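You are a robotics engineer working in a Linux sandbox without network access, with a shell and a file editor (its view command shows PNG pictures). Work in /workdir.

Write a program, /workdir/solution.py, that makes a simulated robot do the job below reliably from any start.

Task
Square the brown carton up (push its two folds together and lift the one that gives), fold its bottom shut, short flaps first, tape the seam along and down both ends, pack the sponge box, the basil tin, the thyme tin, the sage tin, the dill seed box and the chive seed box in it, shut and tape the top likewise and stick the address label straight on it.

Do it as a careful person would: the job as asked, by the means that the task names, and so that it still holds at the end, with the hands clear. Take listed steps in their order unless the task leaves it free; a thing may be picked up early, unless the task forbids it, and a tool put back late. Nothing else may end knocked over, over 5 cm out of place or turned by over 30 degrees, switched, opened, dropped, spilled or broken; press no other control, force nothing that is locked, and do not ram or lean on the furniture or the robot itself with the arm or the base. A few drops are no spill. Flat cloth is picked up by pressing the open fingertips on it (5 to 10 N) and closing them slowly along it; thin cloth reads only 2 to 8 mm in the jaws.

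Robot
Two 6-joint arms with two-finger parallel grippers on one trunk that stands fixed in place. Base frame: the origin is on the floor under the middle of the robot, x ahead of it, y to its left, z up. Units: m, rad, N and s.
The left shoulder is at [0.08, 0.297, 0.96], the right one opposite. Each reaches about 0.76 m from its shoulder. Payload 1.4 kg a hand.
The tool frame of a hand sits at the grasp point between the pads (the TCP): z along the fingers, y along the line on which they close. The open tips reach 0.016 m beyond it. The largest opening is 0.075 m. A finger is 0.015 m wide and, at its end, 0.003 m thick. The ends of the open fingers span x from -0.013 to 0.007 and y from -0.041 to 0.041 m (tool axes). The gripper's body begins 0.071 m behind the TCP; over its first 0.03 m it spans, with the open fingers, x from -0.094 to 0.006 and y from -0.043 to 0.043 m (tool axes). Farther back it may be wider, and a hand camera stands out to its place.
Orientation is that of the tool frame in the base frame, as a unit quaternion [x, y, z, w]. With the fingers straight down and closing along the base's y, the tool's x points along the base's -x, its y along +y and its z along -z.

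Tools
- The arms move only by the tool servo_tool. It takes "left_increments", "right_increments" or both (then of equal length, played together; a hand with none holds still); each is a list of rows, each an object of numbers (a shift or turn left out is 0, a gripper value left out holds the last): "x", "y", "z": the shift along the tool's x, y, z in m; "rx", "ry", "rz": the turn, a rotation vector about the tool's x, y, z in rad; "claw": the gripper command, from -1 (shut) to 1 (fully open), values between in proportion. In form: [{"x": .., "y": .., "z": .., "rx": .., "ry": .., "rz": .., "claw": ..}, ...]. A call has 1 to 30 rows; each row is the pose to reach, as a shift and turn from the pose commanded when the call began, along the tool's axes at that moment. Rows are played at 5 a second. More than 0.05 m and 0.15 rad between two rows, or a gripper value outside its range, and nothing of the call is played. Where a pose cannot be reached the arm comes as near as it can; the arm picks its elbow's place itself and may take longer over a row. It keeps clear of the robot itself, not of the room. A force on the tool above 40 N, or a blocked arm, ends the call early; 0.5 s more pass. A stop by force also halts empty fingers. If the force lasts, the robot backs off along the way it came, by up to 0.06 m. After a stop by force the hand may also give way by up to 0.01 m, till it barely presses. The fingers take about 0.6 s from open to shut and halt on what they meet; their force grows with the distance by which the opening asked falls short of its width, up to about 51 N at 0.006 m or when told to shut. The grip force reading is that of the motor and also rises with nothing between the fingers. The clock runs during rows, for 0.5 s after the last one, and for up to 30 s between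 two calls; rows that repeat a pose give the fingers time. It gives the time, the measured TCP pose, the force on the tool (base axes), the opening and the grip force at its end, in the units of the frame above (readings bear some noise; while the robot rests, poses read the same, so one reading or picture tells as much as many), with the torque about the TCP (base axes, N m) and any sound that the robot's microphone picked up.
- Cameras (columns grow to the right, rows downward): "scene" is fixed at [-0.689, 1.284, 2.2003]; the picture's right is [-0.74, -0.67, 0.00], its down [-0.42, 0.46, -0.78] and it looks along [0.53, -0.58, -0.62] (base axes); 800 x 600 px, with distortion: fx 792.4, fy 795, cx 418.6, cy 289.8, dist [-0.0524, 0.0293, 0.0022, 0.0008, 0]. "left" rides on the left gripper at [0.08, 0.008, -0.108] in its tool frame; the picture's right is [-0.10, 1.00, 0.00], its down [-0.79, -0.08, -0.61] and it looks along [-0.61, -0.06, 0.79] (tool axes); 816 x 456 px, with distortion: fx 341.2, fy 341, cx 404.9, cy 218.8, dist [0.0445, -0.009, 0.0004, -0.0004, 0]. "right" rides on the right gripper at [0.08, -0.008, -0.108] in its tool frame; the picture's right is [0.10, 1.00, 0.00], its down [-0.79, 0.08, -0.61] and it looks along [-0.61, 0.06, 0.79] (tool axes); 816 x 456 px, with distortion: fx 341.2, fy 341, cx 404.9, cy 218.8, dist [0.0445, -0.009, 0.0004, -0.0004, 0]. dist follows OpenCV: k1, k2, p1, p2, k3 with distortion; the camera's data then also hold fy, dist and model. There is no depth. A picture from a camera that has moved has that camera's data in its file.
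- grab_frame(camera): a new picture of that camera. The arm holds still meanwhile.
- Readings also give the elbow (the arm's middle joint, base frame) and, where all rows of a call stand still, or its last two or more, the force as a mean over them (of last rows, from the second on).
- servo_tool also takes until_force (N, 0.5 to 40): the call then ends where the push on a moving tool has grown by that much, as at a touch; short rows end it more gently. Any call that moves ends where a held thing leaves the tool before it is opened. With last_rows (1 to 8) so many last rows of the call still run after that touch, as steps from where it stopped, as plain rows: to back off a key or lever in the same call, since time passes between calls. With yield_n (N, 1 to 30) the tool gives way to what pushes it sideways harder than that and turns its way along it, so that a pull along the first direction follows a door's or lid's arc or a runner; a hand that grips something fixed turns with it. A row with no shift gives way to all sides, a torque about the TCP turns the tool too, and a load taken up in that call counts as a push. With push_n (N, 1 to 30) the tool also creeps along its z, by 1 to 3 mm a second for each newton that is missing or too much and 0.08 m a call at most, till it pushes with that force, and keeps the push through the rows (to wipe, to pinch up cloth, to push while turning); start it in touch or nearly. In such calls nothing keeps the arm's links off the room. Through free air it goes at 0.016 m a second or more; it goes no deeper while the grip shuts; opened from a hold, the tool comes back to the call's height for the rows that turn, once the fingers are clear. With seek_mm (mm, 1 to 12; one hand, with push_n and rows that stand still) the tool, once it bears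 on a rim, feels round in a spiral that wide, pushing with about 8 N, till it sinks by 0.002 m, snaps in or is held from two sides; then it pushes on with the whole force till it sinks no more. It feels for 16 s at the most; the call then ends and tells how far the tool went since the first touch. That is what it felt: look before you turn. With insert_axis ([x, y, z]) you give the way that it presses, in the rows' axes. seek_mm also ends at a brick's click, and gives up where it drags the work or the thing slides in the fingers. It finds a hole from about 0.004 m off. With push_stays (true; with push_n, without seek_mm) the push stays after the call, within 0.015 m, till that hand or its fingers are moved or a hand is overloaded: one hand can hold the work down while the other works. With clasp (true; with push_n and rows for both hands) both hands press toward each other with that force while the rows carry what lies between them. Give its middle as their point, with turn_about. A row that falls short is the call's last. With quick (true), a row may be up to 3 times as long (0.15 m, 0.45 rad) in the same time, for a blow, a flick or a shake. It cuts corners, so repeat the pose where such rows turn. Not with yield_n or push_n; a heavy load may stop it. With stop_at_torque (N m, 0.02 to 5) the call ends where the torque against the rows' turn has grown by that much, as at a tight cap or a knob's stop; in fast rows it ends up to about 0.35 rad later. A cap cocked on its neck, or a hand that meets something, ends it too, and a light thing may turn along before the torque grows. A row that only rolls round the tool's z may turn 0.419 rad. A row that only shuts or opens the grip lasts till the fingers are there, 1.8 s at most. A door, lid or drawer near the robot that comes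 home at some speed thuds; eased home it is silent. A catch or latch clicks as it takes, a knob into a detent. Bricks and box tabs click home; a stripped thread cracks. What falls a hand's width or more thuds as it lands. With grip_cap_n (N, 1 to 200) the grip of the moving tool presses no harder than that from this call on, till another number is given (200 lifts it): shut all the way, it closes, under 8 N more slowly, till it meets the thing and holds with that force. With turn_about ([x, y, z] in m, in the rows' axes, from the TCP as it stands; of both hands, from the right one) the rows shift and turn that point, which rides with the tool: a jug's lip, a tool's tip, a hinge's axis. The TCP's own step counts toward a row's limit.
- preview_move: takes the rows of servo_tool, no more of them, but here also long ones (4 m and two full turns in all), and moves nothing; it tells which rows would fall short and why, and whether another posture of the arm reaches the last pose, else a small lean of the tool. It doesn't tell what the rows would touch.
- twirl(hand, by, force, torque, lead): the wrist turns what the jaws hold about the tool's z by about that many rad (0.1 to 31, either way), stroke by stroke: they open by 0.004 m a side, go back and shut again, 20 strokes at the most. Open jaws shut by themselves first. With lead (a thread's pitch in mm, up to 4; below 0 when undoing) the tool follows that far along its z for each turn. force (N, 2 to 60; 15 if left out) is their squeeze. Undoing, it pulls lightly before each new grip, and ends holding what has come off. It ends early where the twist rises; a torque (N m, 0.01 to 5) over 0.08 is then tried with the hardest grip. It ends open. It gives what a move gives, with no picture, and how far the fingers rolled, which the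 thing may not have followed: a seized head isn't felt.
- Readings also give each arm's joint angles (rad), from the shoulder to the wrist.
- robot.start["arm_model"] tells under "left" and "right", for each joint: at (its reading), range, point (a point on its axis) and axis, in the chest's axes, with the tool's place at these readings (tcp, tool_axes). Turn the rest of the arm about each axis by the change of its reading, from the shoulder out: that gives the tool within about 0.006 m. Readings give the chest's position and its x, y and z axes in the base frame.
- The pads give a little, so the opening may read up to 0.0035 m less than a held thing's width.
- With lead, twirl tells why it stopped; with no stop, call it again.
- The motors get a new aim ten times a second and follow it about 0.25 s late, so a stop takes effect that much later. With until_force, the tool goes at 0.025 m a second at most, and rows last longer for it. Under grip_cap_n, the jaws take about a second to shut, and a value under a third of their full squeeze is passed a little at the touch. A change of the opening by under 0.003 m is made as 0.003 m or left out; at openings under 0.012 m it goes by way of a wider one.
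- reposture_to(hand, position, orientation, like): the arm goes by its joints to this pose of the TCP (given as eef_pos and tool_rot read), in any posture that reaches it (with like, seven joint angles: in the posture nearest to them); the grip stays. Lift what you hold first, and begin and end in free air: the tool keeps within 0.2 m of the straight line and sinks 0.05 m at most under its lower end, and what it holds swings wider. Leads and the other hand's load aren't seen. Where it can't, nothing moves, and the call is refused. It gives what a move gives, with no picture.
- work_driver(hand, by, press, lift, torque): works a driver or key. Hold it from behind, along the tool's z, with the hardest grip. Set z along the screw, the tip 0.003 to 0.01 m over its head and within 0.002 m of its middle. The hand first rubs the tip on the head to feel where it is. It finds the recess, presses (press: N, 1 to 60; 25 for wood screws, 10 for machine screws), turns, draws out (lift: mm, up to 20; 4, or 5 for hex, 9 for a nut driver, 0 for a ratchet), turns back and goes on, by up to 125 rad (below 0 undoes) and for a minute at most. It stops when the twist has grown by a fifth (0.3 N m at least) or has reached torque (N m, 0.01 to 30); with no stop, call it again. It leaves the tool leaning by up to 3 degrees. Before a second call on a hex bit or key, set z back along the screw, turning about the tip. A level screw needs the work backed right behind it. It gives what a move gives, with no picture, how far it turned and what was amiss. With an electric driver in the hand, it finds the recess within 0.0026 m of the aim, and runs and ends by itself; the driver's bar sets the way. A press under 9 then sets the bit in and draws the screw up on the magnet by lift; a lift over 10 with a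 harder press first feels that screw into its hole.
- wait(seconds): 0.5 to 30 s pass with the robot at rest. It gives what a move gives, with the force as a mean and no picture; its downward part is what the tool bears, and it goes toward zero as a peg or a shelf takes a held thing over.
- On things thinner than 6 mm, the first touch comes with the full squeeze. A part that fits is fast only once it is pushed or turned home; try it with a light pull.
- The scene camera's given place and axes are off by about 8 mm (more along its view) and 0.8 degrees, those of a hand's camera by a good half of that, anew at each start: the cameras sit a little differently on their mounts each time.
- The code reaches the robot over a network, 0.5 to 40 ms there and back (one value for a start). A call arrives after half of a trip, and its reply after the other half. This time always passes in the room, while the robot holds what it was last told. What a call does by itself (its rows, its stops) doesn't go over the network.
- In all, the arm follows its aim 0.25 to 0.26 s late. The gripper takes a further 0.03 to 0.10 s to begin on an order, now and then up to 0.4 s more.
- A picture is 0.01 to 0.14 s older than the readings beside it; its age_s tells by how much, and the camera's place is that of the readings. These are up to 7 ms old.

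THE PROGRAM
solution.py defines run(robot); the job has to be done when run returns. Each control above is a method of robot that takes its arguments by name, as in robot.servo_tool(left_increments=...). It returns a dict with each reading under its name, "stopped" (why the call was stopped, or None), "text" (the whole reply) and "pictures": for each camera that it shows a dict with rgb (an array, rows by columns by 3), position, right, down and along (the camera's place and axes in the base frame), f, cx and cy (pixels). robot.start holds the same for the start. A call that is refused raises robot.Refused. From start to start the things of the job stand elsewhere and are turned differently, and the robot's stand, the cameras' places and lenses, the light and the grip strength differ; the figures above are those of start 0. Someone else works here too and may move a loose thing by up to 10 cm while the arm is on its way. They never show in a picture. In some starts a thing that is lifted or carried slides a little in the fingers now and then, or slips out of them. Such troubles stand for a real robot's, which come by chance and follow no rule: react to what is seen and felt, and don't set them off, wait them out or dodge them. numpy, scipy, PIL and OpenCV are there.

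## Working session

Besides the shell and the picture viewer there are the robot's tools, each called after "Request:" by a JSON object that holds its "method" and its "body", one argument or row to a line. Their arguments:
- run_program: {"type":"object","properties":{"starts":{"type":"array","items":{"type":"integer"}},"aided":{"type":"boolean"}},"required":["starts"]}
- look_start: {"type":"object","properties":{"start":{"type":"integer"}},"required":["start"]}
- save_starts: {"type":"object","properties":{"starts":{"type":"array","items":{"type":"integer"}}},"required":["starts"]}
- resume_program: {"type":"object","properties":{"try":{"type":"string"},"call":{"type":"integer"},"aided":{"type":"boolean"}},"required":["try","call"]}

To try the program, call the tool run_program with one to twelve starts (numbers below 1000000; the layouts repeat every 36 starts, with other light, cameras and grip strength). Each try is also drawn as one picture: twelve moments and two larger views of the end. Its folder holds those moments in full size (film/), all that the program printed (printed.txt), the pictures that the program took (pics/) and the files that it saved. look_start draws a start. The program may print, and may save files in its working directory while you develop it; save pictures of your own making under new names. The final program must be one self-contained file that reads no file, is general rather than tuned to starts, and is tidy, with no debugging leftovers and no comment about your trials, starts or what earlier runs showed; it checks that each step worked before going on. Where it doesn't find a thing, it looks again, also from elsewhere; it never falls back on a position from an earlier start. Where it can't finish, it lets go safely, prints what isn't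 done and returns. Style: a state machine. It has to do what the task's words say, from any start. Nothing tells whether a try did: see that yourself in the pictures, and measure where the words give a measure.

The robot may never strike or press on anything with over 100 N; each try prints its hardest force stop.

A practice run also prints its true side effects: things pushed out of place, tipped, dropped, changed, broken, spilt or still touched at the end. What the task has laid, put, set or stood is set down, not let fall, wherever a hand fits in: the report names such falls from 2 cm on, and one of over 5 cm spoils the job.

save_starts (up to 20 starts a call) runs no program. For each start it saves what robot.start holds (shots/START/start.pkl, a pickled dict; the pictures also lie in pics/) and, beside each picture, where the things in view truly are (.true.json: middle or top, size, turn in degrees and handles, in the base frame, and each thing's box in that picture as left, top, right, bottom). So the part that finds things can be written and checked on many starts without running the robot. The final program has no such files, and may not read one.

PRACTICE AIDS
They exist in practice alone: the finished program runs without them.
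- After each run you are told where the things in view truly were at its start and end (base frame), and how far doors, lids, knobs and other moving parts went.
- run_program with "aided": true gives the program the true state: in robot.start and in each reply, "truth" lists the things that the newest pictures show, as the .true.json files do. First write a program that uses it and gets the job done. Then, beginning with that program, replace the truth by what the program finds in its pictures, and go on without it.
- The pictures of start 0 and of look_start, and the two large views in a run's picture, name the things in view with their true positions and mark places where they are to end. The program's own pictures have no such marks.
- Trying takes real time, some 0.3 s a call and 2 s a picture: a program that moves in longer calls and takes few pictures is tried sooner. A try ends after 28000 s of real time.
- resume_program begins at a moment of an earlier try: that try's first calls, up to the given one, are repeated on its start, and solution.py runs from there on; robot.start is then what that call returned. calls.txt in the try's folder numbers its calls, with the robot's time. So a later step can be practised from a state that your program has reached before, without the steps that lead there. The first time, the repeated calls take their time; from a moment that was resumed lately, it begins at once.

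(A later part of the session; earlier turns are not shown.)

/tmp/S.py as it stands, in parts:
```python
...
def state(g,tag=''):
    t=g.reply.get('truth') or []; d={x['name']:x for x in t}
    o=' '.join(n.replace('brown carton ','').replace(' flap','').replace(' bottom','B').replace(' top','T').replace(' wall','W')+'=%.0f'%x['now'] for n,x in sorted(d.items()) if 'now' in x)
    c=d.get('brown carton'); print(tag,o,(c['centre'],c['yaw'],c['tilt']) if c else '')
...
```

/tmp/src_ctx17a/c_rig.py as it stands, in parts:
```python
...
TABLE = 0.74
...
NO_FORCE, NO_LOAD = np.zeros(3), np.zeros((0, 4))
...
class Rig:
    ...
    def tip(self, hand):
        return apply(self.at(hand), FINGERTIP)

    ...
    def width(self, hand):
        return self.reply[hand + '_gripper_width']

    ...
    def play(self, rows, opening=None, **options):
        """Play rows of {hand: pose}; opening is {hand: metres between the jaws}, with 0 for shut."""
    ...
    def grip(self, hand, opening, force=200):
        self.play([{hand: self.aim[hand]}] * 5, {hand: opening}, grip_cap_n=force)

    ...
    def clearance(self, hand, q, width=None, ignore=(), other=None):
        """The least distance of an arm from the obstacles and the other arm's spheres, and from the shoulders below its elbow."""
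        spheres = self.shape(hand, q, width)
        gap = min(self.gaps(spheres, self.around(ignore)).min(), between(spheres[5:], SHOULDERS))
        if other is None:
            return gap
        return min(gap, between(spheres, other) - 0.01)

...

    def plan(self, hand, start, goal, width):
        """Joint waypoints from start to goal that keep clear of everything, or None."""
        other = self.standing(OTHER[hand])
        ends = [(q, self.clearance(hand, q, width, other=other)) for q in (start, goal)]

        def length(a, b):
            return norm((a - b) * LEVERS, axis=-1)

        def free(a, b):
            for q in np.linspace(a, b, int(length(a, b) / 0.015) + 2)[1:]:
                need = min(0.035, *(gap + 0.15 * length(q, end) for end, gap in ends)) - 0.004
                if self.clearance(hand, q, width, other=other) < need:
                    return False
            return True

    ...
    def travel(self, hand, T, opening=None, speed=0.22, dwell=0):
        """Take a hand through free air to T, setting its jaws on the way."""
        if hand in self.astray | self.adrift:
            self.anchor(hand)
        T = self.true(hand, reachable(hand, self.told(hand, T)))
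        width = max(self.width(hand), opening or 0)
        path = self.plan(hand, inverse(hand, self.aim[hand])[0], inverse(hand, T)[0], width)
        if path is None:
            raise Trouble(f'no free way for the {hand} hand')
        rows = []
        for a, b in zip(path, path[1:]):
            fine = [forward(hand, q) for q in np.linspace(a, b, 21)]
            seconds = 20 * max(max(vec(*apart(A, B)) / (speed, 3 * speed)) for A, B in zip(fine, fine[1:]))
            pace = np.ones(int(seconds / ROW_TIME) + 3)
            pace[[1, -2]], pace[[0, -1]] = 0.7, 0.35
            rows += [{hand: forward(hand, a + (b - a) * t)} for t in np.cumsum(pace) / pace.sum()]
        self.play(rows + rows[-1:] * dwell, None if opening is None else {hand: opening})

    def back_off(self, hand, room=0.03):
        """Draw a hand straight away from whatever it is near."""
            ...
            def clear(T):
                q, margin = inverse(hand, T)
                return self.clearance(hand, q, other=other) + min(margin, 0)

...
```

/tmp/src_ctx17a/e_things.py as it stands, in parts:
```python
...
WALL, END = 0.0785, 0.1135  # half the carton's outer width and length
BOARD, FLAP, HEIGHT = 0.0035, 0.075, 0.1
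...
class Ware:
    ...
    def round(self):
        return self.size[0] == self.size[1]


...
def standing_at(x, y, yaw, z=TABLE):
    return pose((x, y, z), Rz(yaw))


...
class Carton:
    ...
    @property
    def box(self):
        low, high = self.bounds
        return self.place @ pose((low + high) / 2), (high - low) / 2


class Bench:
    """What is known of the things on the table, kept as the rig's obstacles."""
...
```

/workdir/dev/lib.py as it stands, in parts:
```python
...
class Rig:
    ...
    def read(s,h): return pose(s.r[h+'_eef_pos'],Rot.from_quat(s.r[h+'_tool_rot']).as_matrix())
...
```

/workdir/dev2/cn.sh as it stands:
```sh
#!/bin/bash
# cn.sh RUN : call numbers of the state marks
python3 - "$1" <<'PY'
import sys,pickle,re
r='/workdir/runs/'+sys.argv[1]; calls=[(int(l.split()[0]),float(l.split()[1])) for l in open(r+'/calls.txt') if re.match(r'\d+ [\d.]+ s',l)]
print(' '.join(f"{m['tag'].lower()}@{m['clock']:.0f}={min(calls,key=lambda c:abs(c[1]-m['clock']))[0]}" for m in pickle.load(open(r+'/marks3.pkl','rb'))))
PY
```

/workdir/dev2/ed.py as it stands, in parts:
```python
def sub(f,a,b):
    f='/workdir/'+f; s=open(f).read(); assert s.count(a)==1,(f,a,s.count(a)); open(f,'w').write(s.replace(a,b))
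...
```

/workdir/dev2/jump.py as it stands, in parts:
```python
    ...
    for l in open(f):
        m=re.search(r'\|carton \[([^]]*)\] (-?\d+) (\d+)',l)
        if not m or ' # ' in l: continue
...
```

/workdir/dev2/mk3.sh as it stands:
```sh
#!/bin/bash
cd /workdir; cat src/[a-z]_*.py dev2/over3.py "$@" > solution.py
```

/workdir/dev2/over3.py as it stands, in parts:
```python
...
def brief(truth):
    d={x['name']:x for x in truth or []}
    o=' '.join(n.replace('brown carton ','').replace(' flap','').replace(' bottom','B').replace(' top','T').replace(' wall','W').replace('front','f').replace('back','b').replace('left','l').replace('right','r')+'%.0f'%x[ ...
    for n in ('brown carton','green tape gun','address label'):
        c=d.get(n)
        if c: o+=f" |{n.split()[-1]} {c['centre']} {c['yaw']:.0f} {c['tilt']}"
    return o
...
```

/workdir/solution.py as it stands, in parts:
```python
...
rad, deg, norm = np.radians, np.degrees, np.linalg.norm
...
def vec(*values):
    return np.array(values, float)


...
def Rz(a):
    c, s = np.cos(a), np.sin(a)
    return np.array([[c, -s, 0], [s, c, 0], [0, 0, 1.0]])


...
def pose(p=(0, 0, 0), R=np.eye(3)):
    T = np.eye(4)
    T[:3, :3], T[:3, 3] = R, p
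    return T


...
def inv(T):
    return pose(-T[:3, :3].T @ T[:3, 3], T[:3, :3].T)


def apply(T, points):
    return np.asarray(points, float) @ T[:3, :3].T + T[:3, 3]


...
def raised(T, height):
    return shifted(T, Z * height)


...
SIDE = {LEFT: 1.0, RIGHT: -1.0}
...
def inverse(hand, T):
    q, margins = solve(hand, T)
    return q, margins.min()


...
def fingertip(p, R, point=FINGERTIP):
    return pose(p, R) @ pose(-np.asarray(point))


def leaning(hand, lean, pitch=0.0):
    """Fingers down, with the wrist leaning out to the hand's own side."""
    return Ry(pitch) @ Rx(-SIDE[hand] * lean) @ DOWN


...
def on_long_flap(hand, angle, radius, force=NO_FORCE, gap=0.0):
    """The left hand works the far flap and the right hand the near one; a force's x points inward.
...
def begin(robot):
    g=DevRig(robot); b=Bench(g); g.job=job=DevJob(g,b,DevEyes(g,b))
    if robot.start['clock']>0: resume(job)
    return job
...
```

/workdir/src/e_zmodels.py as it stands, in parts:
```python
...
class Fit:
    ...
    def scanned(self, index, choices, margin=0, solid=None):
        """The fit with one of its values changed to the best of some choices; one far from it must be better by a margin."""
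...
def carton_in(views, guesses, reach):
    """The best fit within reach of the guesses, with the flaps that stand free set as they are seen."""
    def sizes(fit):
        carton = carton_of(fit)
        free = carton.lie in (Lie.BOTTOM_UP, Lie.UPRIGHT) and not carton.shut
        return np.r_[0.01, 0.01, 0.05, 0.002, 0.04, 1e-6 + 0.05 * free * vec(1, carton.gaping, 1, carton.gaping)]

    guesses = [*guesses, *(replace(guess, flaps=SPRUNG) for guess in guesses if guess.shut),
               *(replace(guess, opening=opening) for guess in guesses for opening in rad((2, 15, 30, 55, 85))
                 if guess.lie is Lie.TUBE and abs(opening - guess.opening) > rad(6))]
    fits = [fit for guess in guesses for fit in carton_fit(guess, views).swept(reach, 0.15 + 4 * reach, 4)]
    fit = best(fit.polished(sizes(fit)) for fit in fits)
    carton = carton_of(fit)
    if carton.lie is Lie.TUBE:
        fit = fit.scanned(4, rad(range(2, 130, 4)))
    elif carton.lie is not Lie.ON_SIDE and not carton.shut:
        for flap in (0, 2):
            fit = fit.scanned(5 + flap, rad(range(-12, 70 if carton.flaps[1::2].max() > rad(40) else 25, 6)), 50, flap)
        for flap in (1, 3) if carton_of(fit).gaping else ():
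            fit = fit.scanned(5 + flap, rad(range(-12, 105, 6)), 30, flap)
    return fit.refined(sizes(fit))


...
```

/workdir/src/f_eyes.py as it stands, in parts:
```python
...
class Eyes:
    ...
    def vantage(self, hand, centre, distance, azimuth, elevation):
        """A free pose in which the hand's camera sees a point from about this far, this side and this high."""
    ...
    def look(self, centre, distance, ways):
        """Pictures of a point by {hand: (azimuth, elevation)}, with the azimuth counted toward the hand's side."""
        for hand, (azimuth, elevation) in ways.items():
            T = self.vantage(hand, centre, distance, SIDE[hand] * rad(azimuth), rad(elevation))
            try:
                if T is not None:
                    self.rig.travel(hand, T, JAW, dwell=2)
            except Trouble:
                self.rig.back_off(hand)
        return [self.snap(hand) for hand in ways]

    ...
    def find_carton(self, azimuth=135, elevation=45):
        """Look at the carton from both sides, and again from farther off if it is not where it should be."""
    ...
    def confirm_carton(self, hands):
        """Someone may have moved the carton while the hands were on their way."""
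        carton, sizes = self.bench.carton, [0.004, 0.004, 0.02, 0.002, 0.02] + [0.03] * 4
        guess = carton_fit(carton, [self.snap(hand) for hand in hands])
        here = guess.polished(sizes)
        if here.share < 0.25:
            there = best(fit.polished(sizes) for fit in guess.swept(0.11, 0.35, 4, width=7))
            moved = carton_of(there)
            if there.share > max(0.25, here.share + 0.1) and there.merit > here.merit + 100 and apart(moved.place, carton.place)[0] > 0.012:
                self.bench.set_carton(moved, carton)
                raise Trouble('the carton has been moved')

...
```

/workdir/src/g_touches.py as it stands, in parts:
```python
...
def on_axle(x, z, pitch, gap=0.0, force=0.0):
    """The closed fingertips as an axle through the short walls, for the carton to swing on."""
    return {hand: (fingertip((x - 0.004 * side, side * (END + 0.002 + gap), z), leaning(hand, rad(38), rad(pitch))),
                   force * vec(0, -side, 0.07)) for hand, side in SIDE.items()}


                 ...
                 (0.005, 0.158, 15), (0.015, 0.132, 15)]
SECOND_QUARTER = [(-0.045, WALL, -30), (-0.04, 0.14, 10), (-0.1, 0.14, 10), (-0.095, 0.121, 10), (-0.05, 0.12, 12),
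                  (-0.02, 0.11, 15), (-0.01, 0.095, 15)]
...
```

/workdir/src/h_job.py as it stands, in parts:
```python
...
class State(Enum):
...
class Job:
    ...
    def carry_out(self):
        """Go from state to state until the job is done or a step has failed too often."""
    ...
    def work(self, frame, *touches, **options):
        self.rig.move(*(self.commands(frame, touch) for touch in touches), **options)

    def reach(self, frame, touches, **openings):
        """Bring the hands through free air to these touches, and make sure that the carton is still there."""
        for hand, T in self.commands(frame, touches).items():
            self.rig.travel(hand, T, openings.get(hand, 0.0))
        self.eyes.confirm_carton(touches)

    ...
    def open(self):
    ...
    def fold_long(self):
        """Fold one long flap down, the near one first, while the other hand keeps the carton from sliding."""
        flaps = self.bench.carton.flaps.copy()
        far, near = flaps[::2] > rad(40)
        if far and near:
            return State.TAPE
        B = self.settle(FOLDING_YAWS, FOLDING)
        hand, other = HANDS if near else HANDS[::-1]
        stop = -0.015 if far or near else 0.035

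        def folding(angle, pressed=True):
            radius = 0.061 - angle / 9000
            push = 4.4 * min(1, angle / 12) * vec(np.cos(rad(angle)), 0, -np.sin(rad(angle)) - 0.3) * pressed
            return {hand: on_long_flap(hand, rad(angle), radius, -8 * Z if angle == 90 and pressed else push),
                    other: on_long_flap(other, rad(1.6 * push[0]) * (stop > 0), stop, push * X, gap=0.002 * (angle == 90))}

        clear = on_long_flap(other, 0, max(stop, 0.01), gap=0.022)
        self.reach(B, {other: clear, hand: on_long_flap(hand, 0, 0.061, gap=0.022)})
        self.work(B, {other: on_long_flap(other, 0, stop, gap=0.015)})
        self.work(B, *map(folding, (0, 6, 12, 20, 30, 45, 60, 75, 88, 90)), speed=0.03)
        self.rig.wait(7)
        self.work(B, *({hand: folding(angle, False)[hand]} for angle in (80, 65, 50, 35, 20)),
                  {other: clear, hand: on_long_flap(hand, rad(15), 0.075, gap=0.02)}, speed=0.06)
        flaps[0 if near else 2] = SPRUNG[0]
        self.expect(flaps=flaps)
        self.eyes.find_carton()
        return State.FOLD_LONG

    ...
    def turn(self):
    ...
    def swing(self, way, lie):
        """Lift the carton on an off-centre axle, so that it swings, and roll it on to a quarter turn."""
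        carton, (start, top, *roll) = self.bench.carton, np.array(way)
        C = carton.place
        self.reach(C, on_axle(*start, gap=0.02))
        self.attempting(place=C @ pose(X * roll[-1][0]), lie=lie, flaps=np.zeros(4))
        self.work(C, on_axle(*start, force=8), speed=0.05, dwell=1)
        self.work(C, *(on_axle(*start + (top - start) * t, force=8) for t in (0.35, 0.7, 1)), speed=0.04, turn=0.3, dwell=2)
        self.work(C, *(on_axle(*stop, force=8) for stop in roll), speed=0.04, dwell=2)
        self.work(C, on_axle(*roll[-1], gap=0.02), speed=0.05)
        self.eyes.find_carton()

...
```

```bash
cd /workdir; python3 - <<'EOF'
import sys; sys.path.insert(0,'dev2')
from ed import *
sub('src/c_rig.py','''        """Take a hand through free air to T, setting its jaws on the way."""
''','''        """Take a hand through free air to T; its jaws close on the way, or open once it is there."""
''')
sub('src/c_rig.py','''        width = max(self.width(hand), opening or 0)
        path = self.plan(hand, inverse(hand, self.aim[hand])[0], inverse(hand, T)[0], width)
''','''        path = self.plan(hand, inverse(hand, self.aim[hand])[0], inverse(hand, T)[0])
''')
sub('src/c_rig.py','''        self.play(rows + rows[-1:] * dwell, None if opening is None else {hand: opening})
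''','''        widening = opening is not None and opening > self.width(hand) + 0.003
        self.play(rows + rows[-1:] * dwell, None if opening is None or widening else {hand: opening})
        if widening:
            self.grip(hand, opening)
''')
sub('src/c_rig.py','def plan(self, hand, start, goal, width):','def plan(self, hand, start, goal):')
sub('src/c_rig.py','self.clearance(hand, q, width, other=other)) for q in (start, goal)]','self.clearance(hand, q, other=other)) for q in (start, goal)]')
sub('src/c_rig.py','if self.clearance(hand, q, width, other=other) < need:','if self.clearance(hand, q, other=other) < need:')
sub('src/f_eyes.py','''        for hand, (azimuth, elevation) in ways.items():
            T = self.vantage(''','''        for hand in ways:
            self.rig.back_off(hand)
        for hand, (azimuth, elevation) in ways.items():
            T = self.vantage(''')
sub('src/e_things.py','''    def box(self):
        low, high = self.bounds
        return self.place @ pose((low + high) / 2), (high - low) / 2
''','''    def box(self):
        """A box round it, with room for flaps that lean out."""
        low, high = self.bounds
        out = FLAP * np.sin(np.maximum(-self.flaps.reshape(2, 2).min(0), 0))
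        return self.place @ pose((low + high) / 2), (high - low) / 2 + (*out, 0)
''')
sub('src/h_job.py','''                  {other: clear, hand: on_long_flap(hand, rad(15), 0.075, gap=0.02)}, speed=0.06)
''','''                  {other: clear, hand: on_long_flap(hand, rad(15), 0.075, gap=0.02)}, {other: (raised(clear[0], 0.06), NO_FORCE)}, speed=0.06)
''')
sub('src/f_eyes.py','if here.share < 0.25:','if here.share < 0.38:')
sub('src/e_zmodels.py','''            fit = fit.scanned(5 + flap, rad(range(-12, 105, 6)), 30, flap)''','''            fit = fit.scanned(5 + flap, rad(range(-12, 105 if carton.flaps[flap] > rad(30) else 40, 6)), 30, flap)''')
EOF
cat > dev2/y4.py <<'EOF'

def axle(xl,xr,z,pitch,gap=0.0,force=0.0,lean=38,roll=0):
    return {hand: (fingertip((x, side * (END + 0.002 + gap), z), leaning(hand, rad(lean), rad(pitch))@Rz(rad(roll)*side)), force * vec(0, -side, 0.07)) for (hand, side),x in zip(SIDE.items(),(xl,xr))}
def run(robot):
    job=begin(robot); g=job.rig; job.eyes.find_carton(); C0=job.bench.carton.place; c=g.truth['brown carton']; T0=standing_at(*c['centre'][:2],rad(c['yaw']+90))
    def now():
        c=g.truth['brown carton']; return standing_at(*c['centre'][:2],rad(c['yaw']+90))@inv(T0)@C0,c
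    job.reach(C0,axle(-.045,-.045,WALL,-30,gap=.02))
    V0=[(-49,-41,38,0,8),(-45,-45,38,0,8),(-41,-41,38,0,8),(-35,-35,38,0,8),(-41,-41,33,0,8),(-41,-41,43,0,8),(-41,-41,38,12,8),(-41,-41,38,-12,8),(-41,-41,38,0,5),(-41,-41,38,0,12),(-41,-49,38,0,8),(-49,-41,38,0,8)]
    for xl,xr,lean,roll,F in V0:
        C,c0=now(); k=dict(lean=lean,roll=roll); xl/=1e3; xr/=1e3
        job.work(C,axle(xl,xr,WALL,-30,gap=.02,**k),speed=.05,dwell=1)
        job.work(C,axle(xl,xr,WALL,-30,force=F,**k),speed=.05,dwell=1); c1=now(); loc=[(apply(inv(c1[0]),g.tip(h))*1e3).round().astype(int).tolist() for h in HANDS]
        job.work(C,axle(xl+.002,xr+.002,WALL+.025,-14,force=F,**k),speed=.04,turn=.3,dwell=2); c2=now()[1]; zs=[round((g.tip(h)[2]-TABLE)*1e3) for h in HANDS]
        job.work(C,axle(xl,xr,WALL-.003,-30,force=F,**k),speed=.04,turn=.3,dwell=2)
        job.work(C,axle(xl,xr,WALL,-30,gap=.02,**k),speed=.05,dwell=1); c3=now()[1]
        print(round(xl*1e3),round(xr*1e3),lean,roll,F,loc,zs,'tilt',c2['tilt'],c2['centre'],'after',c3['centre'],round(c3['yaw']),c3['tilt'])
        if c3['tilt']<170: break
EOF
dev2/mk3.sh dev2/y4.py; python3 -c "import ast;ast.parse(open('solution.py').read())"
```

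```text
(no output)
```

Request:
{"method": "resume_program", "body": {
  "try": "108_start9",
  "call": 346,
  "aided": true
}}

```text
start 9: the program ran to its end; ended at 1028 s after 70 calls; force stops 0; side effects: none; picture: runs/109_start9/film.png
truly, at the start (base frame, m): brown carton middle [0.512, 0.008, 0.742], turned -86.0 degrees; sponge box middle [0.456, 0.397, 0.77], turned 2.0 degrees; brown carton inside top [0.468, 0.005, 0.818], turned -86.0 degrees; basil tin middle [0.551, 0.226, 0.765], turned -9.0 degrees; thyme tin middle [0.552, 0.314, 0.765], turned -1.0 degrees; sage tin middle [0.553, 0.402, 0.765], turned 7.0 degrees; dill seed box middle [0.453, 0.225, 0.761], turned -3.0 degrees; chive seed box middle [0.454, 0.307, 0.761], turned -1.0 degrees; address label middle [0.577, -0.497, 0.824], turned -97.0 degrees; brown carton front bottom flap middle [0.424, 0.002, 0.742], turned to 0.0 degrees (shut 90.0, open 0.0); brown carton back bottom flap middle [0.435, -0.148, 0.751], turned to 0.0 degrees (shut 90.0, open 0.0); brown carton left bottom flap middle [0.425, 0.037, 0.748], turned to 0.0 degrees (shut 90.0, open 0.0); brown carton right bottom flap middle [0.442, -0.183, 0.744], turned to -0.0 degrees (shut 90.0, open 0.0); brown carton back wall middle [0.524, -0.141, 0.751], turned to 178.0 degrees (shut 90.0, open 0.0); brown carton left wall middle [0.509, 0.043, 0.748], turned to 2.0 degrees (shut 90.0, open 0.0); brown carton left top flap middle [0.594, 0.05, 0.748], turned to 0.0 degrees (shut 90.0, open 0.0)
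truly, at the end (base frame, m): brown carton middle [0.448, 0.007, 0.895], turned -94.0 degrees; sponge box middle [0.456, 0.397, 0.77], turned 2.0 degrees; basil tin middle [0.551, 0.226, 0.765], turned -9.0 degrees; thyme tin middle [0.552, 0.314, 0.765], turned -1.0 degrees; sage tin middle [0.553, 0.402, 0.765], turned 7.0 degrees; dill seed box middle [0.453, 0.225, 0.761], turned -3.0 degrees; chive seed box middle [0.454, 0.307, 0.761], turned -1.0 degrees; address label middle [0.577, -0.497, 0.824], turned -97.0 degrees; brown carton left top flap middle [0.371, 0.121, 0.818], turned to 0.5 degrees (shut 90.0, open 0.0); brown carton right top flap middle [0.355, -0.101, 0.819], turned to 1.5 degrees (shut 90.0, open 0.0); brown carton right wall middle [0.44, -0.108, 0.818], turned to 87.4 degrees (shut 90.0, open 0.0); brown carton left wall middle [0.456, 0.115, 0.818], turned to 87.4 degrees (shut 90.0, open 0.0); brown carton front top flap middle [0.359, 0.013, 0.896], turned to -1.0 degrees (shut 90.0, open 0.0); brown carton back top flap middle [0.359, 0.006, 0.742], turned to 0.8 degrees (shut 90.0, open 0.0); brown carton back wall middle [0.448, 0.0, 0.742], turned to 92.6 degrees (shut 90.0, open 0.0); brown carton front bottom flap middle [0.498, 0.003, 0.857], turned to 90.1 degrees (shut 90.0, open 0.0)
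truly, parts that move: brown carton front bottom flap turns from 90 (shut) to 0 (open) degrees: 0 at the start, 0 to 90.4 on the way, 90.1 at the end; brown carton back bottom flap turns from 90 (shut) to 0 (open) degrees: 0 at the start, -3.1 to 90.4 on the way, 90.2 at the end; brown carton left bottom flap turns from 90 (shut) to 0 (open) degrees: 0 at the start, -1.6 to 156.2 on the way, 92.1 at the end; brown carton right bottom flap turns from 90 (shut) to 0 (open) degrees: -0 at the start, -0 to 155.4 on the way, 92.1 at the end; brown carton back wall turns from 90 (shut) to 0 (open) degrees: 178 at the start, 45 to 178 on the way, 92.6 at the end; brown carton left wall turns from 90 (shut) to 0 (open) degrees: 2 at the start, 2 to 135.1 on the way, 87.4 at the end; brown carton left top flap turns from 90 (shut) to 0 (open) degrees: 0 at the start, 0 to 0.5 on the way, 0.5 at the end; brown carton back top flap turns from 90 (shut) to 0 (open) degrees: 0 at the start, 0 to 3.1 on the way, 0.8 at the end
resumed 108_start9 TURN 911 0.0
-49 -41 38 0 8 [[-52, 112, 86], [-40, -111, 84]] [107, 106] tilt 166 [0.47, 0.015, 0.904] after [0.449, 0.013, 0.895] -87 180
-45 -45 38 0 8 [[-47, 113, 85], [-48, -110, 85]] [106, 106] tilt 166 [0.47, 0.013, 0.903] after [0.45, 0.012, 0.895] -87 180
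-41 -41 38 0 8 [[-45, 112, 86], [-43, -112, 83]] [107, 108] tilt 169 [0.464, 0.011, 0.903] after [0.447, 0.01, 0.895] -89 180
-35 -35 38 0 8 [[-35, 112, 84], [-38, -111, 85]] [108, 107] tilt 164 [0.47, 0.009, 0.905] after [0.447, 0.009, 0.895] -89 180
-41 -41 33 0 8 [[-45, 111, 85], [-38, -111, 83]] [106, 106] tilt 166 [0.466, 0.007, 0.903] after [0.446, 0.008, 0.895] -90 180
-41 -41 43 0 8 [[-45, 112, 84], [-42, -111, 85]] [106, 108] tilt 170 [0.459, 0.006, 0.902] after [0.445, 0.008, 0.895] -92 180
-41 -41 38 12 8 [[-43, 114, 84], [-44, -111, 85]] [105, 107] tilt 165 [0.467, 0.008, 0.903] after [0.446, 0.008, 0.895] -92 180
-41 -41 38 -12 8 [[-44, 113, 81], [-44, -112, 86]] [105, 106] tilt 166 [0.467, 0.007, 0.903] after [0.449, 0.01, 0.895] -91 180
-41 -41 38 0 5 [[-45, 113, 82], [-39, -112, 81]] [106, 105] tilt 164 [0.47, 0.008, 0.904] after [0.448, 0.009, 0.895] -93 180
-41 -41 38 0 12 [[-47, 109, 86], [-44, -110, 88]] [107, 108] tilt 167 [0.47, 0.007, 0.903] after [0.449, 0.008, 0.895] -93 180
-41 -49 38 0 8 [[-46, 111, 84], [-48, -112, 84]] [106, 107] tilt 178 [0.454, 0.005, 0.898] after [0.448, 0.007, 0.895] -94 180
-49 -41 38 0 8 [[-53, 112, 83], [-40, -111, 84]] [105, 108] tilt 172 [0.462, 0.004, 0.904] after [0.448, 0.007, 0.895] -94 180
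```

```bash
cd /workdir; python3 - <<'EOF'
import re
s=open('dev2/y4.py').read()
s=re.sub(r'V0=\[.*\]\n','V0=[(a,b,l,r,F) for a,b in ((-36,-50),(-52,-38)) for l,r,F in ((38,0,8),(38,0,5),(33,0,8),(33,0,5),(28,0,8),(28,0,5),(24,0,6),(33,12,8),(33,-12,8))]\n',s)
open('dev2/y4.py','w').write(s)
EOF
dev2/mk3.sh dev2/y4.py
```

```text
(no output)
```

Request:
{"method": "resume_program", "body": {
  "try": "108_start9",
  "call": 346,
  "aided": true
}}

```text
start 9: the program ran to its end; ended at 1078 s after 100 calls; force stops 0; side effects: none; picture: runs/110_start9/film.png
truly, at the start (base frame, m): brown carton middle [0.512, 0.008, 0.742], turned -86.0 degrees; sponge box middle [0.456, 0.397, 0.77], turned 2.0 degrees; brown carton inside top [0.468, 0.005, 0.818], turned -86.0 degrees; basil tin middle [0.551, 0.226, 0.765], turned -9.0 degrees; thyme tin middle [0.552, 0.314, 0.765], turned -1.0 degrees; sage tin middle [0.553, 0.402, 0.765], turned 7.0 degrees; dill seed box middle [0.453, 0.225, 0.761], turned -3.0 degrees; chive seed box middle [0.454, 0.307, 0.761], turned -1.0 degrees; address label middle [0.577, -0.497, 0.824], turned -97.0 degrees; brown carton front bottom flap middle [0.424, 0.002, 0.742], turned to 0.0 degrees (shut 90.0, open 0.0); brown carton back bottom flap middle [0.435, -0.148, 0.751], turned to 0.0 degrees (shut 90.0, open 0.0); brown carton left bottom flap middle [0.425, 0.037, 0.748], turned to 0.0 degrees (shut 90.0, open 0.0); brown carton right bottom flap middle [0.442, -0.183, 0.744], turned to -0.0 degrees (shut 90.0, open 0.0); brown carton back wall middle [0.524, -0.141, 0.751], turned to 178.0 degrees (shut 90.0, open 0.0); brown carton left wall middle [0.509, 0.043, 0.748], turned to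 2.0 degrees (shut 90.0, open 0.0); brown carton left top flap middle [0.594, 0.05, 0.748], turned to 0.0 degrees (shut 90.0, open 0.0)
truly, at the end (base frame, m): brown carton middle [0.44, -0.025, 0.895], turned -98.0 degrees; sponge box middle [0.456, 0.397, 0.77], turned 2.0 degrees; basil tin middle [0.551, 0.226, 0.765], turned -9.0 degrees; thyme tin middle [0.552, 0.314, 0.765], turned -1.0 degrees; sage tin middle [0.553, 0.402, 0.765], turned 7.0 degrees; dill seed box middle [0.453, 0.225, 0.761], turned -3.0 degrees; chive seed box middle [0.454, 0.307, 0.761], turned -1.0 degrees; address label middle [0.577, -0.497, 0.824], turned -97.0 degrees; brown carton left top flap middle [0.371, 0.094, 0.818], turned to 1.4 degrees (shut 90.0, open 0.0); brown carton right top flap middle [0.339, -0.126, 0.819], turned to 1.3 degrees (shut 90.0, open 0.0); brown carton right wall middle [0.423, -0.139, 0.818], turned to 87.4 degrees (shut 90.0, open 0.0); brown carton left wall middle [0.455, 0.082, 0.818], turned to 87.4 degrees (shut 90.0, open 0.0); brown carton front top flap middle [0.352, -0.012, 0.896], turned to -1.1 degrees (shut 90.0, open 0.0); brown carton back top flap middle [0.351, -0.019, 0.742], turned to 0.8 degrees (shut 90.0, open 0.0); brown carton back wall middle [0.439, -0.031, 0.742], turned to 92.6 degrees (shut 90.0, open 0.0); brown carton front bottom flap middle [0.49, -0.032, 0.857], turned to 90.0 degrees (shut 90.0, open 0.0)
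truly, parts that move: brown carton front bottom flap turns from 90 (shut) to 0 (open) degrees: 0 at the start, 0 to 90.3 on the way, 90 at the end; brown carton back bottom flap turns from 90 (shut) to 0 (open) degrees: 0 at the start, 0 to 90.2 on the way, 89.5 at the end; brown carton left bottom flap turns from 90 (shut) to 0 (open) degrees: 0 at the start, 0 to 0 on the way, 0 at the end; brown carton right bottom flap turns from 90 (shut) to 0 (open) degrees: -0 at the start, -0 to 92.1 on the way, 92.1 at the end; brown carton back wall turns from 90 (shut) to 0 (open) degrees: 178 at the start, 92.5 to 178 on the way, 92.6 at the end; brown carton left wall turns from 90 (shut) to 0 (open) degrees: 2 at the start, 2 to 87.5 on the way, 87.4 at the end; brown carton left top flap turns from 90 (shut) to 0 (open) degrees: 0 at the start, 0 to 7 on the way, 1.4 at the end; brown carton right top flap turns from 90 (shut) to 0 (open) degrees: -0 at the start, -0 to 6.3 on the way, 1.3 at the end
resumed 108_start9 TURN 911 0.0
-36 -50 38 0 8 [[-40, 114, 87], [-50, -109, 83]] [107, 107] tilt 166 [0.469, 0.011, 0.904] after [0.448, 0.01, 0.895] -88 180
-36 -50 38 0 5 [[-38, 116, 82], [-52, -109, 83]] [106, 105] tilt 168 [0.464, 0.005, 0.906] after [0.447, 0.006, 0.895] -90 180
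-36 -50 33 0 8 [[-38, 113, 86], [-53, -109, 86]] [107, 108] tilt 167 [0.468, 0.003, 0.905] after [0.449, 0.003, 0.895] -90 180
-36 -50 33 0 5 [[-38, 114, 82], [-50, -111, 82]] [106, 106] tilt 167 [0.465, -0.002, 0.906] after [0.448, -0.001, 0.895] -92 180
-36 -50 28 0 8 [[-38, 113, 85], [-47, -110, 83]] [106, 106] tilt 166 [0.466, -0.006, 0.905] after [0.445, -0.003, 0.895] -93 180
-36 -50 28 0 5 [[-38, 114, 82], [-49, -111, 84]] [105, 106] tilt 169 [0.459, -0.009, 0.906] after [0.444, -0.006, 0.895] -95 180
-36 -50 24 0 6 [[-37, 114, 83], [-51, -110, 83]] [106, 106] tilt 168 [0.459, -0.012, 0.905] after [0.442, -0.009, 0.895] -97 180
-36 -50 33 12 8 [[-38, 114, 84], [-50, -111, 85]] [106, 107] tilt 166 [0.462, -0.015, 0.905] after [0.441, -0.011, 0.895] -98 180
-36 -50 33 -12 8 [[-39, 113, 85], [-50, -110, 87]] [106, 107] tilt 167 [0.46, -0.017, 0.904] after [0.44, -0.014, 0.895] -99 180
-52 -38 38 0 8 [[-57, 113, 83], [-40, -110, 87]] [107, 107] tilt 166 [0.462, -0.018, 0.903] after [0.441, -0.016, 0.895] -99 180
-52 -38 38 0 5 [[-54, 114, 82], [-38, -111, 82]] [106, 107] tilt 165 [0.462, -0.02, 0.905] after [0.441, -0.018, 0.895] -99 180
-52 -38 33 0 8 [[-57, 113, 82], [-39, -110, 87]] [106, 107] tilt 166 [0.462, -0.022, 0.904] after [0.441, -0.019, 0.895] -99 180
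-52 -38 33 0 5 [[-51, 114, 81], [-39, -111, 83]] [107, 107] tilt 164 [0.462, -0.023, 0.904] after [0.44, -0.02, 0.895] -99 180
-52 -38 28 0 8 [[-55, 112, 83], [-37, -110, 87]] [105, 108] tilt 167 [0.461, -0.024, 0.904] after [0.44, -0.022, 0.895] -99 180
-52 -38 28 0 5 [[-55, 113, 82], [-35, -112, 83]] [105, 105] tilt 166 [0.46, -0.026, 0.905] after [0.44, -0.024, 0.895] -100 180
-52 -38 24 0 6 [[-53, 114, 83], [-36, -111, 84]] [106, 106] tilt 166 [0.459, -0.028, 0.904] after [0.438, -0.025, 0.895] -101 180
-52 -38 33 12 8 [[-54, 113, 80], [-39, -111, 87]] [105, 109] tilt 167 [0.457, -0.027, 0.904] after [0.439, -0.024, 0.895] -99 180
-52 -38 33 -12 8 [[-55, 112, 83], [-39, -111, 85]] [107, 108] tilt 165 [0.461, -0.027, 0.905] after [0.44, -0.025, 0.895] -98 180
```

```bash
cd /workdir; python3 - <<'EOF'
import sys; sys.path.insert(0,'dev2')
from ed import *
sub('src/g_touches.py','''    return {hand: (fingertip((x - 0.004 * side, side * (END + 0.002 + gap), z), leaning(hand, rad(38), rad(pitch))),
''','''    return {hand: (fingertip((x, side * (END + 0.002 + gap), z), leaning(hand, rad(32), rad(pitch))),
''')
sub('src/g_touches.py','SECOND_QUARTER = [(-0.045, WALL, -30), (-0.04, 0.14, 10),','SECOND_QUARTER = [(-0.042, WALL, -30), (-0.04, 0.14, 10),')
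sub('src/h_job.py','''        """Lift the carton on an off-centre axle, so that it swings, and roll it on to a quarter turn."""
        carton, (start, top, *roll) = self.bench.carton, np.array(way)
        C = carton.place
''','''        """Lift the carton on an off-centre axle, so that it swings, and roll it on to a quarter turn.

        A swing that fails pushes it away, so the next one ends nearer."""
        C, (start, top), roll = self.bench.carton.place, np.array(way[:2]), way[2:] - X * 0.02 * (self.attempt > 0)
''')
EOF
cat > dev2/y3.py <<'EOF'

def run(robot):
    job=begin(robot); g=job.rig; job.until=(State.PACK,)
    if robot.start['clock']>0: job.eyes.find_carton()
    job.carry_out(); print('END',job.state.name,round(g.reply['clock']),brief(list(g.truth.values())))
EOF
dev2/mk3.sh dev2/y3.py; bash dev2/cn.sh 108_start3 | tr ' ' '\n' | grep -E "turn|check" | tr '\n' ' '; bash dev2/cn.sh 107_start14 | tr ' ' '\n' | grep -E "turn|check" | tr '\n' ' '
```

```text
check_tape@766=293 turn@816=311 turn@888=336 turn@923=348 turn@965=362 check_tape@1869=672 return_gun@1916=689 return_gun@1943=702 check_tape@744=282 turn@796=299 turn@836=311 turn@870=323 turn@906=335 check_tape@1706=615 return_gun@1754=632 return_gun@1780=644 
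```

Request:
{"method": "resume_program", "body": {
  "try": "108_start9",
  "call": 323,
  "aided": true
}}

```text
start 9: the program ran to its end; ended at 965 s after 53 calls; force stops 0; side effects: none; picture: runs/111_start9/film.png
truly, at the start (base frame, m): brown carton middle [0.512, 0.008, 0.742], turned -86.0 degrees; sponge box middle [0.456, 0.397, 0.77], turned 2.0 degrees; brown carton inside top [0.468, 0.005, 0.818], turned -86.0 degrees; basil tin middle [0.551, 0.226, 0.765], turned -9.0 degrees; thyme tin middle [0.552, 0.314, 0.765], turned -1.0 degrees; sage tin middle [0.553, 0.402, 0.765], turned 7.0 degrees; dill seed box middle [0.453, 0.225, 0.761], turned -3.0 degrees; chive seed box middle [0.454, 0.307, 0.761], turned -1.0 degrees; address label middle [0.577, -0.497, 0.824], turned -97.0 degrees; brown carton front bottom flap middle [0.424, 0.002, 0.742], turned to 0.0 degrees (shut 90.0, open 0.0); brown carton back bottom flap middle [0.435, -0.148, 0.751], turned to 0.0 degrees (shut 90.0, open 0.0); brown carton left bottom flap middle [0.425, 0.037, 0.748], turned to 0.0 degrees (shut 90.0, open 0.0); brown carton right bottom flap middle [0.442, -0.183, 0.744], turned to -0.0 degrees (shut 90.0, open 0.0); brown carton back wall middle [0.524, -0.141, 0.751], turned to 178.0 degrees (shut 90.0, open 0.0); brown carton left wall middle [0.509, 0.043, 0.748], turned to 2.0 degrees (shut 90.0, open 0.0); brown carton left top flap middle [0.594, 0.05, 0.748], turned to 0.0 degrees (shut 90.0, open 0.0)
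truly, at the end (base frame, m): brown carton middle [0.495, 0.009, 0.792], turned -92.0 degrees; sponge box middle [0.456, 0.397, 0.77], turned 2.0 degrees; brown carton inside top [0.419, 0.012, 0.748], turned -92.0 degrees; basil tin middle [0.551, 0.226, 0.765], turned -9.0 degrees; thyme tin middle [0.552, 0.314, 0.765], turned -1.0 degrees; sage tin middle [0.553, 0.402, 0.765], turned 7.0 degrees; dill seed box middle [0.453, 0.225, 0.761], turned -3.0 degrees; chive seed box middle [0.454, 0.307, 0.761], turned -1.0 degrees; address label middle [0.577, -0.497, 0.824], turned -97.0 degrees; brown carton right top flap middle [0.416, -0.103, 0.877], turned to -0.0 degrees (shut 90.0, open 0.0); brown carton left top flap middle [0.422, 0.12, 0.877], turned to 0.3 degrees (shut 90.0, open 0.0); brown carton back top flap middle [0.343, 0.008, 0.881], turned to 1.2 degrees (shut 90.0, open 0.0); brown carton right wall middle [0.415, -0.103, 0.792], turned to 87.4 degrees (shut 90.0, open 0.0); brown carton left wall middle [0.422, 0.12, 0.792], turned to 87.4 degrees (shut 90.0, open 0.0); brown carton front top flap middle [0.496, 0.009, 0.881], turned to -1.2 degrees (shut 90.0, open 0.0); brown carton back wall middle [0.342, 0.008, 0.792], turned to 92.6 degrees (shut 90.0, open 0.0)
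truly, parts that move: brown carton front bottom flap turns from 90 (shut) to 0 (open) degrees: 0 at the start, 0 to 90.4 on the way, 90.3 at the end; brown carton back bottom flap turns from 90 (shut) to 0 (open) degrees: 0 at the start, -3.1 to 90.4 on the way, 90.3 at the end; brown carton left bottom flap turns from 90 (shut) to 0 (open) degrees: 0 at the start, -1.6 to 156.2 on the way, 90.9 at the end; brown carton right bottom flap turns from 90 (shut) to 0 (open) degrees: -0 at the start, -0 to 155.4 on the way, 92.2 at the end; brown carton back wall turns from 90 (shut) to 0 (open) degrees: 178 at the start, 45 to 178 on the way, 92.6 at the end; brown carton left wall turns from 90 (shut) to 0 (open) degrees: 2 at the start, 2 to 135.1 on the way, 87.4 at the end; brown carton left top flap turns from 90 (shut) to 0 (open) degrees: 0 at the start, 0 to 0.3 on the way, 0.3 at the end; brown carton back top flap turns from 90 (shut) to 0 (open) degrees: 0 at the start, 0 to 3.1 on the way, 1.2 at the end
resumed 108_start9 TURN 844 0.0
TURN 850; END DONE 965 bB90 bT1 bW93 fB90 fT-1 lB91 lT0 lW87 rB92 rT-0 rW87 |carton [0.495, 0.009, 0.792] -92 90 |gun [0.473, -0.367, 0.778] 52 0 |label [0.577, -0.497, 0.824] -97 0
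```

```bash
cd /workdir; sed -E 's/\|(gun|label) \[[^]]*\] -?[0-9]+ [0-9]+//g; s/\|carton //; s/w0//g; s/, /,/g; s/ (l|r|f|b)(B|W|T)-?[0-9]+//g' runs/111_start9/log.txt | cut -c1-150
```

```text
847.0 look:1325 [0.367,0.014,0.866] -88 90  l[367,157,985]F[1,1,0]w75 r[391,-196,1009]F[1,-1,-1]w75
850.3 look:1325 [0.367,0.014,0.866] -88 90  l[367,157,985]F[1,1,0]w75 r[372,-136,986]F[1,-1,1]w75
850.3 # carton n2 share 0.50 cpu 2 BOTTOM_UP [0.442 0.011] yaw 2 open 86 [90. 90. 90. 90.] dz 6 vs guess [-2,-1,0] ERR [-2,-2,0]  87 [90. 94. 90. 93.]
850.3 # STATE turn 0
856.3 shove:1901 [0.367,0.014,0.866] -88 90  l[438,152,922]F[-5,1,-2] r[372,-135,985]F[0,-1,0]w75
860.6 shove:1901 [0.367,0.014,0.866] -88 90  l[438,152,922]F[-4,1,-1] r[445,-129,920]F[3,0,-1]
860.6 # confirm n2 share 0.00 cpu 2  
864.3 shove:1902 [0.368,0.013,0.866] -88 90  l[438,125,898]F[-3,4,2] r[446,-101,900]F[0,-2,2]
866.5 shove:1904 [0.357,0.015,0.866] -89 90  l[430,125,895]F[4,2,1] r[430,-101,897]F[5,-2,1]
867.8 shove:1906 [0.356,0.015,0.866] -90 90  l[428,154,920]F[-1,0,-3] r[428,-129,920]F[3,1,-2]
869.2 back_off:538 [0.356,0.015,0.866] -90 90  l[427,193,926]F[-1,-1,-2] r[428,-129,920]F[1,1,-3]
870.6 back_off:538 [0.356,0.015,0.866] -90 90  l[428,193,926]F[-1,-1,-2] r[430,-169,928]F[2,0,-1]
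874.2 look:1325 [0.356,0.015,0.866] -90 90  l[353,158,982]F[2,1,0] r[430,-169,928]F[3,0,-1]
876.3 look:1325 [0.356,0.015,0.866] -90 90  l[354,157,983]F[0,-1,-1]w75 r[430,-169,928]F[3,0,-1]
880.7 look:1325 [0.356,0.015,0.866] -90 90  l[354,158,983]F[0,0,-1]w75 r[319,-109,984]F[-1,0,1]
882.6 look:1325 [0.356,0.015,0.866] -90 90  l[354,158,983]F[1,0,-2]w75 r[318,-109,984]F[1,0,-1]w75
882.6 # carton n2 share 0.47 cpu 3 BOTTOM_UP [0.431 0.012] yaw 1 open 86 [90. 90. 90. 90.] dz 4 vs guess [3,0,1] ERR [-1,1,1]  87 [90. 94. 90. 93.] 
891.2 swing:2256 [0.356,0.015,0.866] -90 90  l[374,147,865]F[2,-1,-2] r[318,-109,984]F[1,-1,0]w75
896.8 swing:2256 [0.356,0.015,0.866] -90 90  l[374,147,865]F[0,1,0] r[377,-125,864]F[3,0,0]
896.8 # confirm n2 share 0.00 cpu 1  
899.6 swing:2258 [0.364,0.012,0.866] -89 90  l[376,123,872]F[-4,12,2] r[381,-100,873]F[-2,-13,2]
904.6 swing:2259 [0.379,0.012,0.949] -89 141  l[390,123,940]F[-5,6,-2] r[395,-100,940]F[-4,-6,-2]
910.3 swing:2260 [0.442,0.013,0.895] -89 180  l[443,124,878]F[0,8,2] r[449,-99,879]F[-6,-10,2]
911.8 swing:2261 [0.442,0.013,0.895] -89 180  l[444,148,872]F[0,0,0] r[448,-122,872]F[-2,1,-3]
913.2 back_off:538 [0.442,0.013,0.895] -89 180  l[445,186,880]F[-4,-1,-1] r[448,-122,872]F[0,1,0]
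914.6 back_off:538 [0.442,0.013,0.895] -89 180  l[445,187,880]F[-4,-1,0] r[448,-160,879]F[8,0,-1]
917.9 look:1325 [0.442,0.013,0.895] -89 180  l[337,151,965]F[3,1,-1] r[448,-160,879]F[6,1,-1]
919.9 look:1325 [0.442,0.013,0.895] -89 180  l[337,151,965]F[0,0,-1]w75 r[448,-160,879]F[5,0,-1]
923.4 look:1325 [0.442,0.013,0.895] -89 180  l[337,151,965]F[0,0,0]w75 r[339,-128,965]F[4,-2,-1]
925.3 look:1325 [0.442,0.013,0.895] -89 180  l[337,151,965]F[0,-1,0]w75 r[339,-129,965]F[-2,2,-2]w75
925.3 # carton n2 share 0.49 cpu 3 ON_SIDE [0.441 0.008] yaw 1 open 88 [0. 0. 0. 0.] dz 3 vs guess [-5,-4,0] ERR [-1,-1,0]  87 [0. 0. 0. 0.] 
925.3 # STATE turn 0
932.5 swing:2256 [0.442,0.013,0.895] -89 180  l[397,144,817]F[2,0,0] r[339,-129,965]F[0,1,0]w75
937.0 swing:2256 [0.442,0.013,0.895] -89 180  l[397,145,817]F[3,0,-3] r[400,-128,820]F[2,0,2]
937.0 # confirm n2 share 0.00 cpu 2  
940.4 swing:2258 [0.445,0.01,0.895] -90 180  l[399,118,825]F[-5,13,4] r[402,-105,823]F[-2,-12,2]
944.1 swing:2259 [0.476,0.009,0.87] -91 117  l[401,119,882]F[-5,8,-1] r[404,-104,882]F[-4,-8,-2]
950.1 swing:2260 [0.496,0.01,0.792] -92 90  l[429,121,838]F[-6,7,0] r[435,-102,838]F[-6,-8,-1]
951.7 swing:2261 [0.495,0.009,0.792] -92 90  l[429,142,835]F[3,-1,1] r[434,-126,835]F[2,1,0]
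953.1 back_off:538 [0.495,0.009,0.792] -92 90  l[429,180,842]F[8,0,-2] r[434,-126,835]F[0,0,0]
954.5 back_off:538 [0.495,0.009,0.792] -92 90  l[428,180,842]F[4,-1,0] r[434,-165,843]F[6,1,-1]
957.8 look:1325 [0.495,0.009,0.792] -92 90   l[355,153,982]F[0,-1,0] r[434,-165,843]F[4,0,-1]
959.7 look:1325 [0.495,0.009,0.792] -92 90   l[355,153,982]F[-1,0,-1]w75 r[434,-165,843]F[4,0,-2]
963.3 look:1325 [0.495,0.009,0.792] -92 90  l[355,152,982]F[1,1,-1]w75 r[357,-138,981]F[0,0,0]
965.4 look:1325 [0.495,0.009,0.792] -92 90  l[355,152,982]F[2,1,-1]w75 r[357,-138,982]F[-1,2,0]w75
965.4 # carton n2 share 0.41 cpu 3 UPRIGHT [0.416 0.009] yaw -2 open 89 [-3.  2.  7. -2.] dz 5 vs guess [-16,1,-3] ERR [-3,1,0]  87 [-1.  0.  1. -0.] 
965.4 # STATE turn 0
```

```bash
cd /workdir; dev2/mk3.sh
```

```text
(no output)
```

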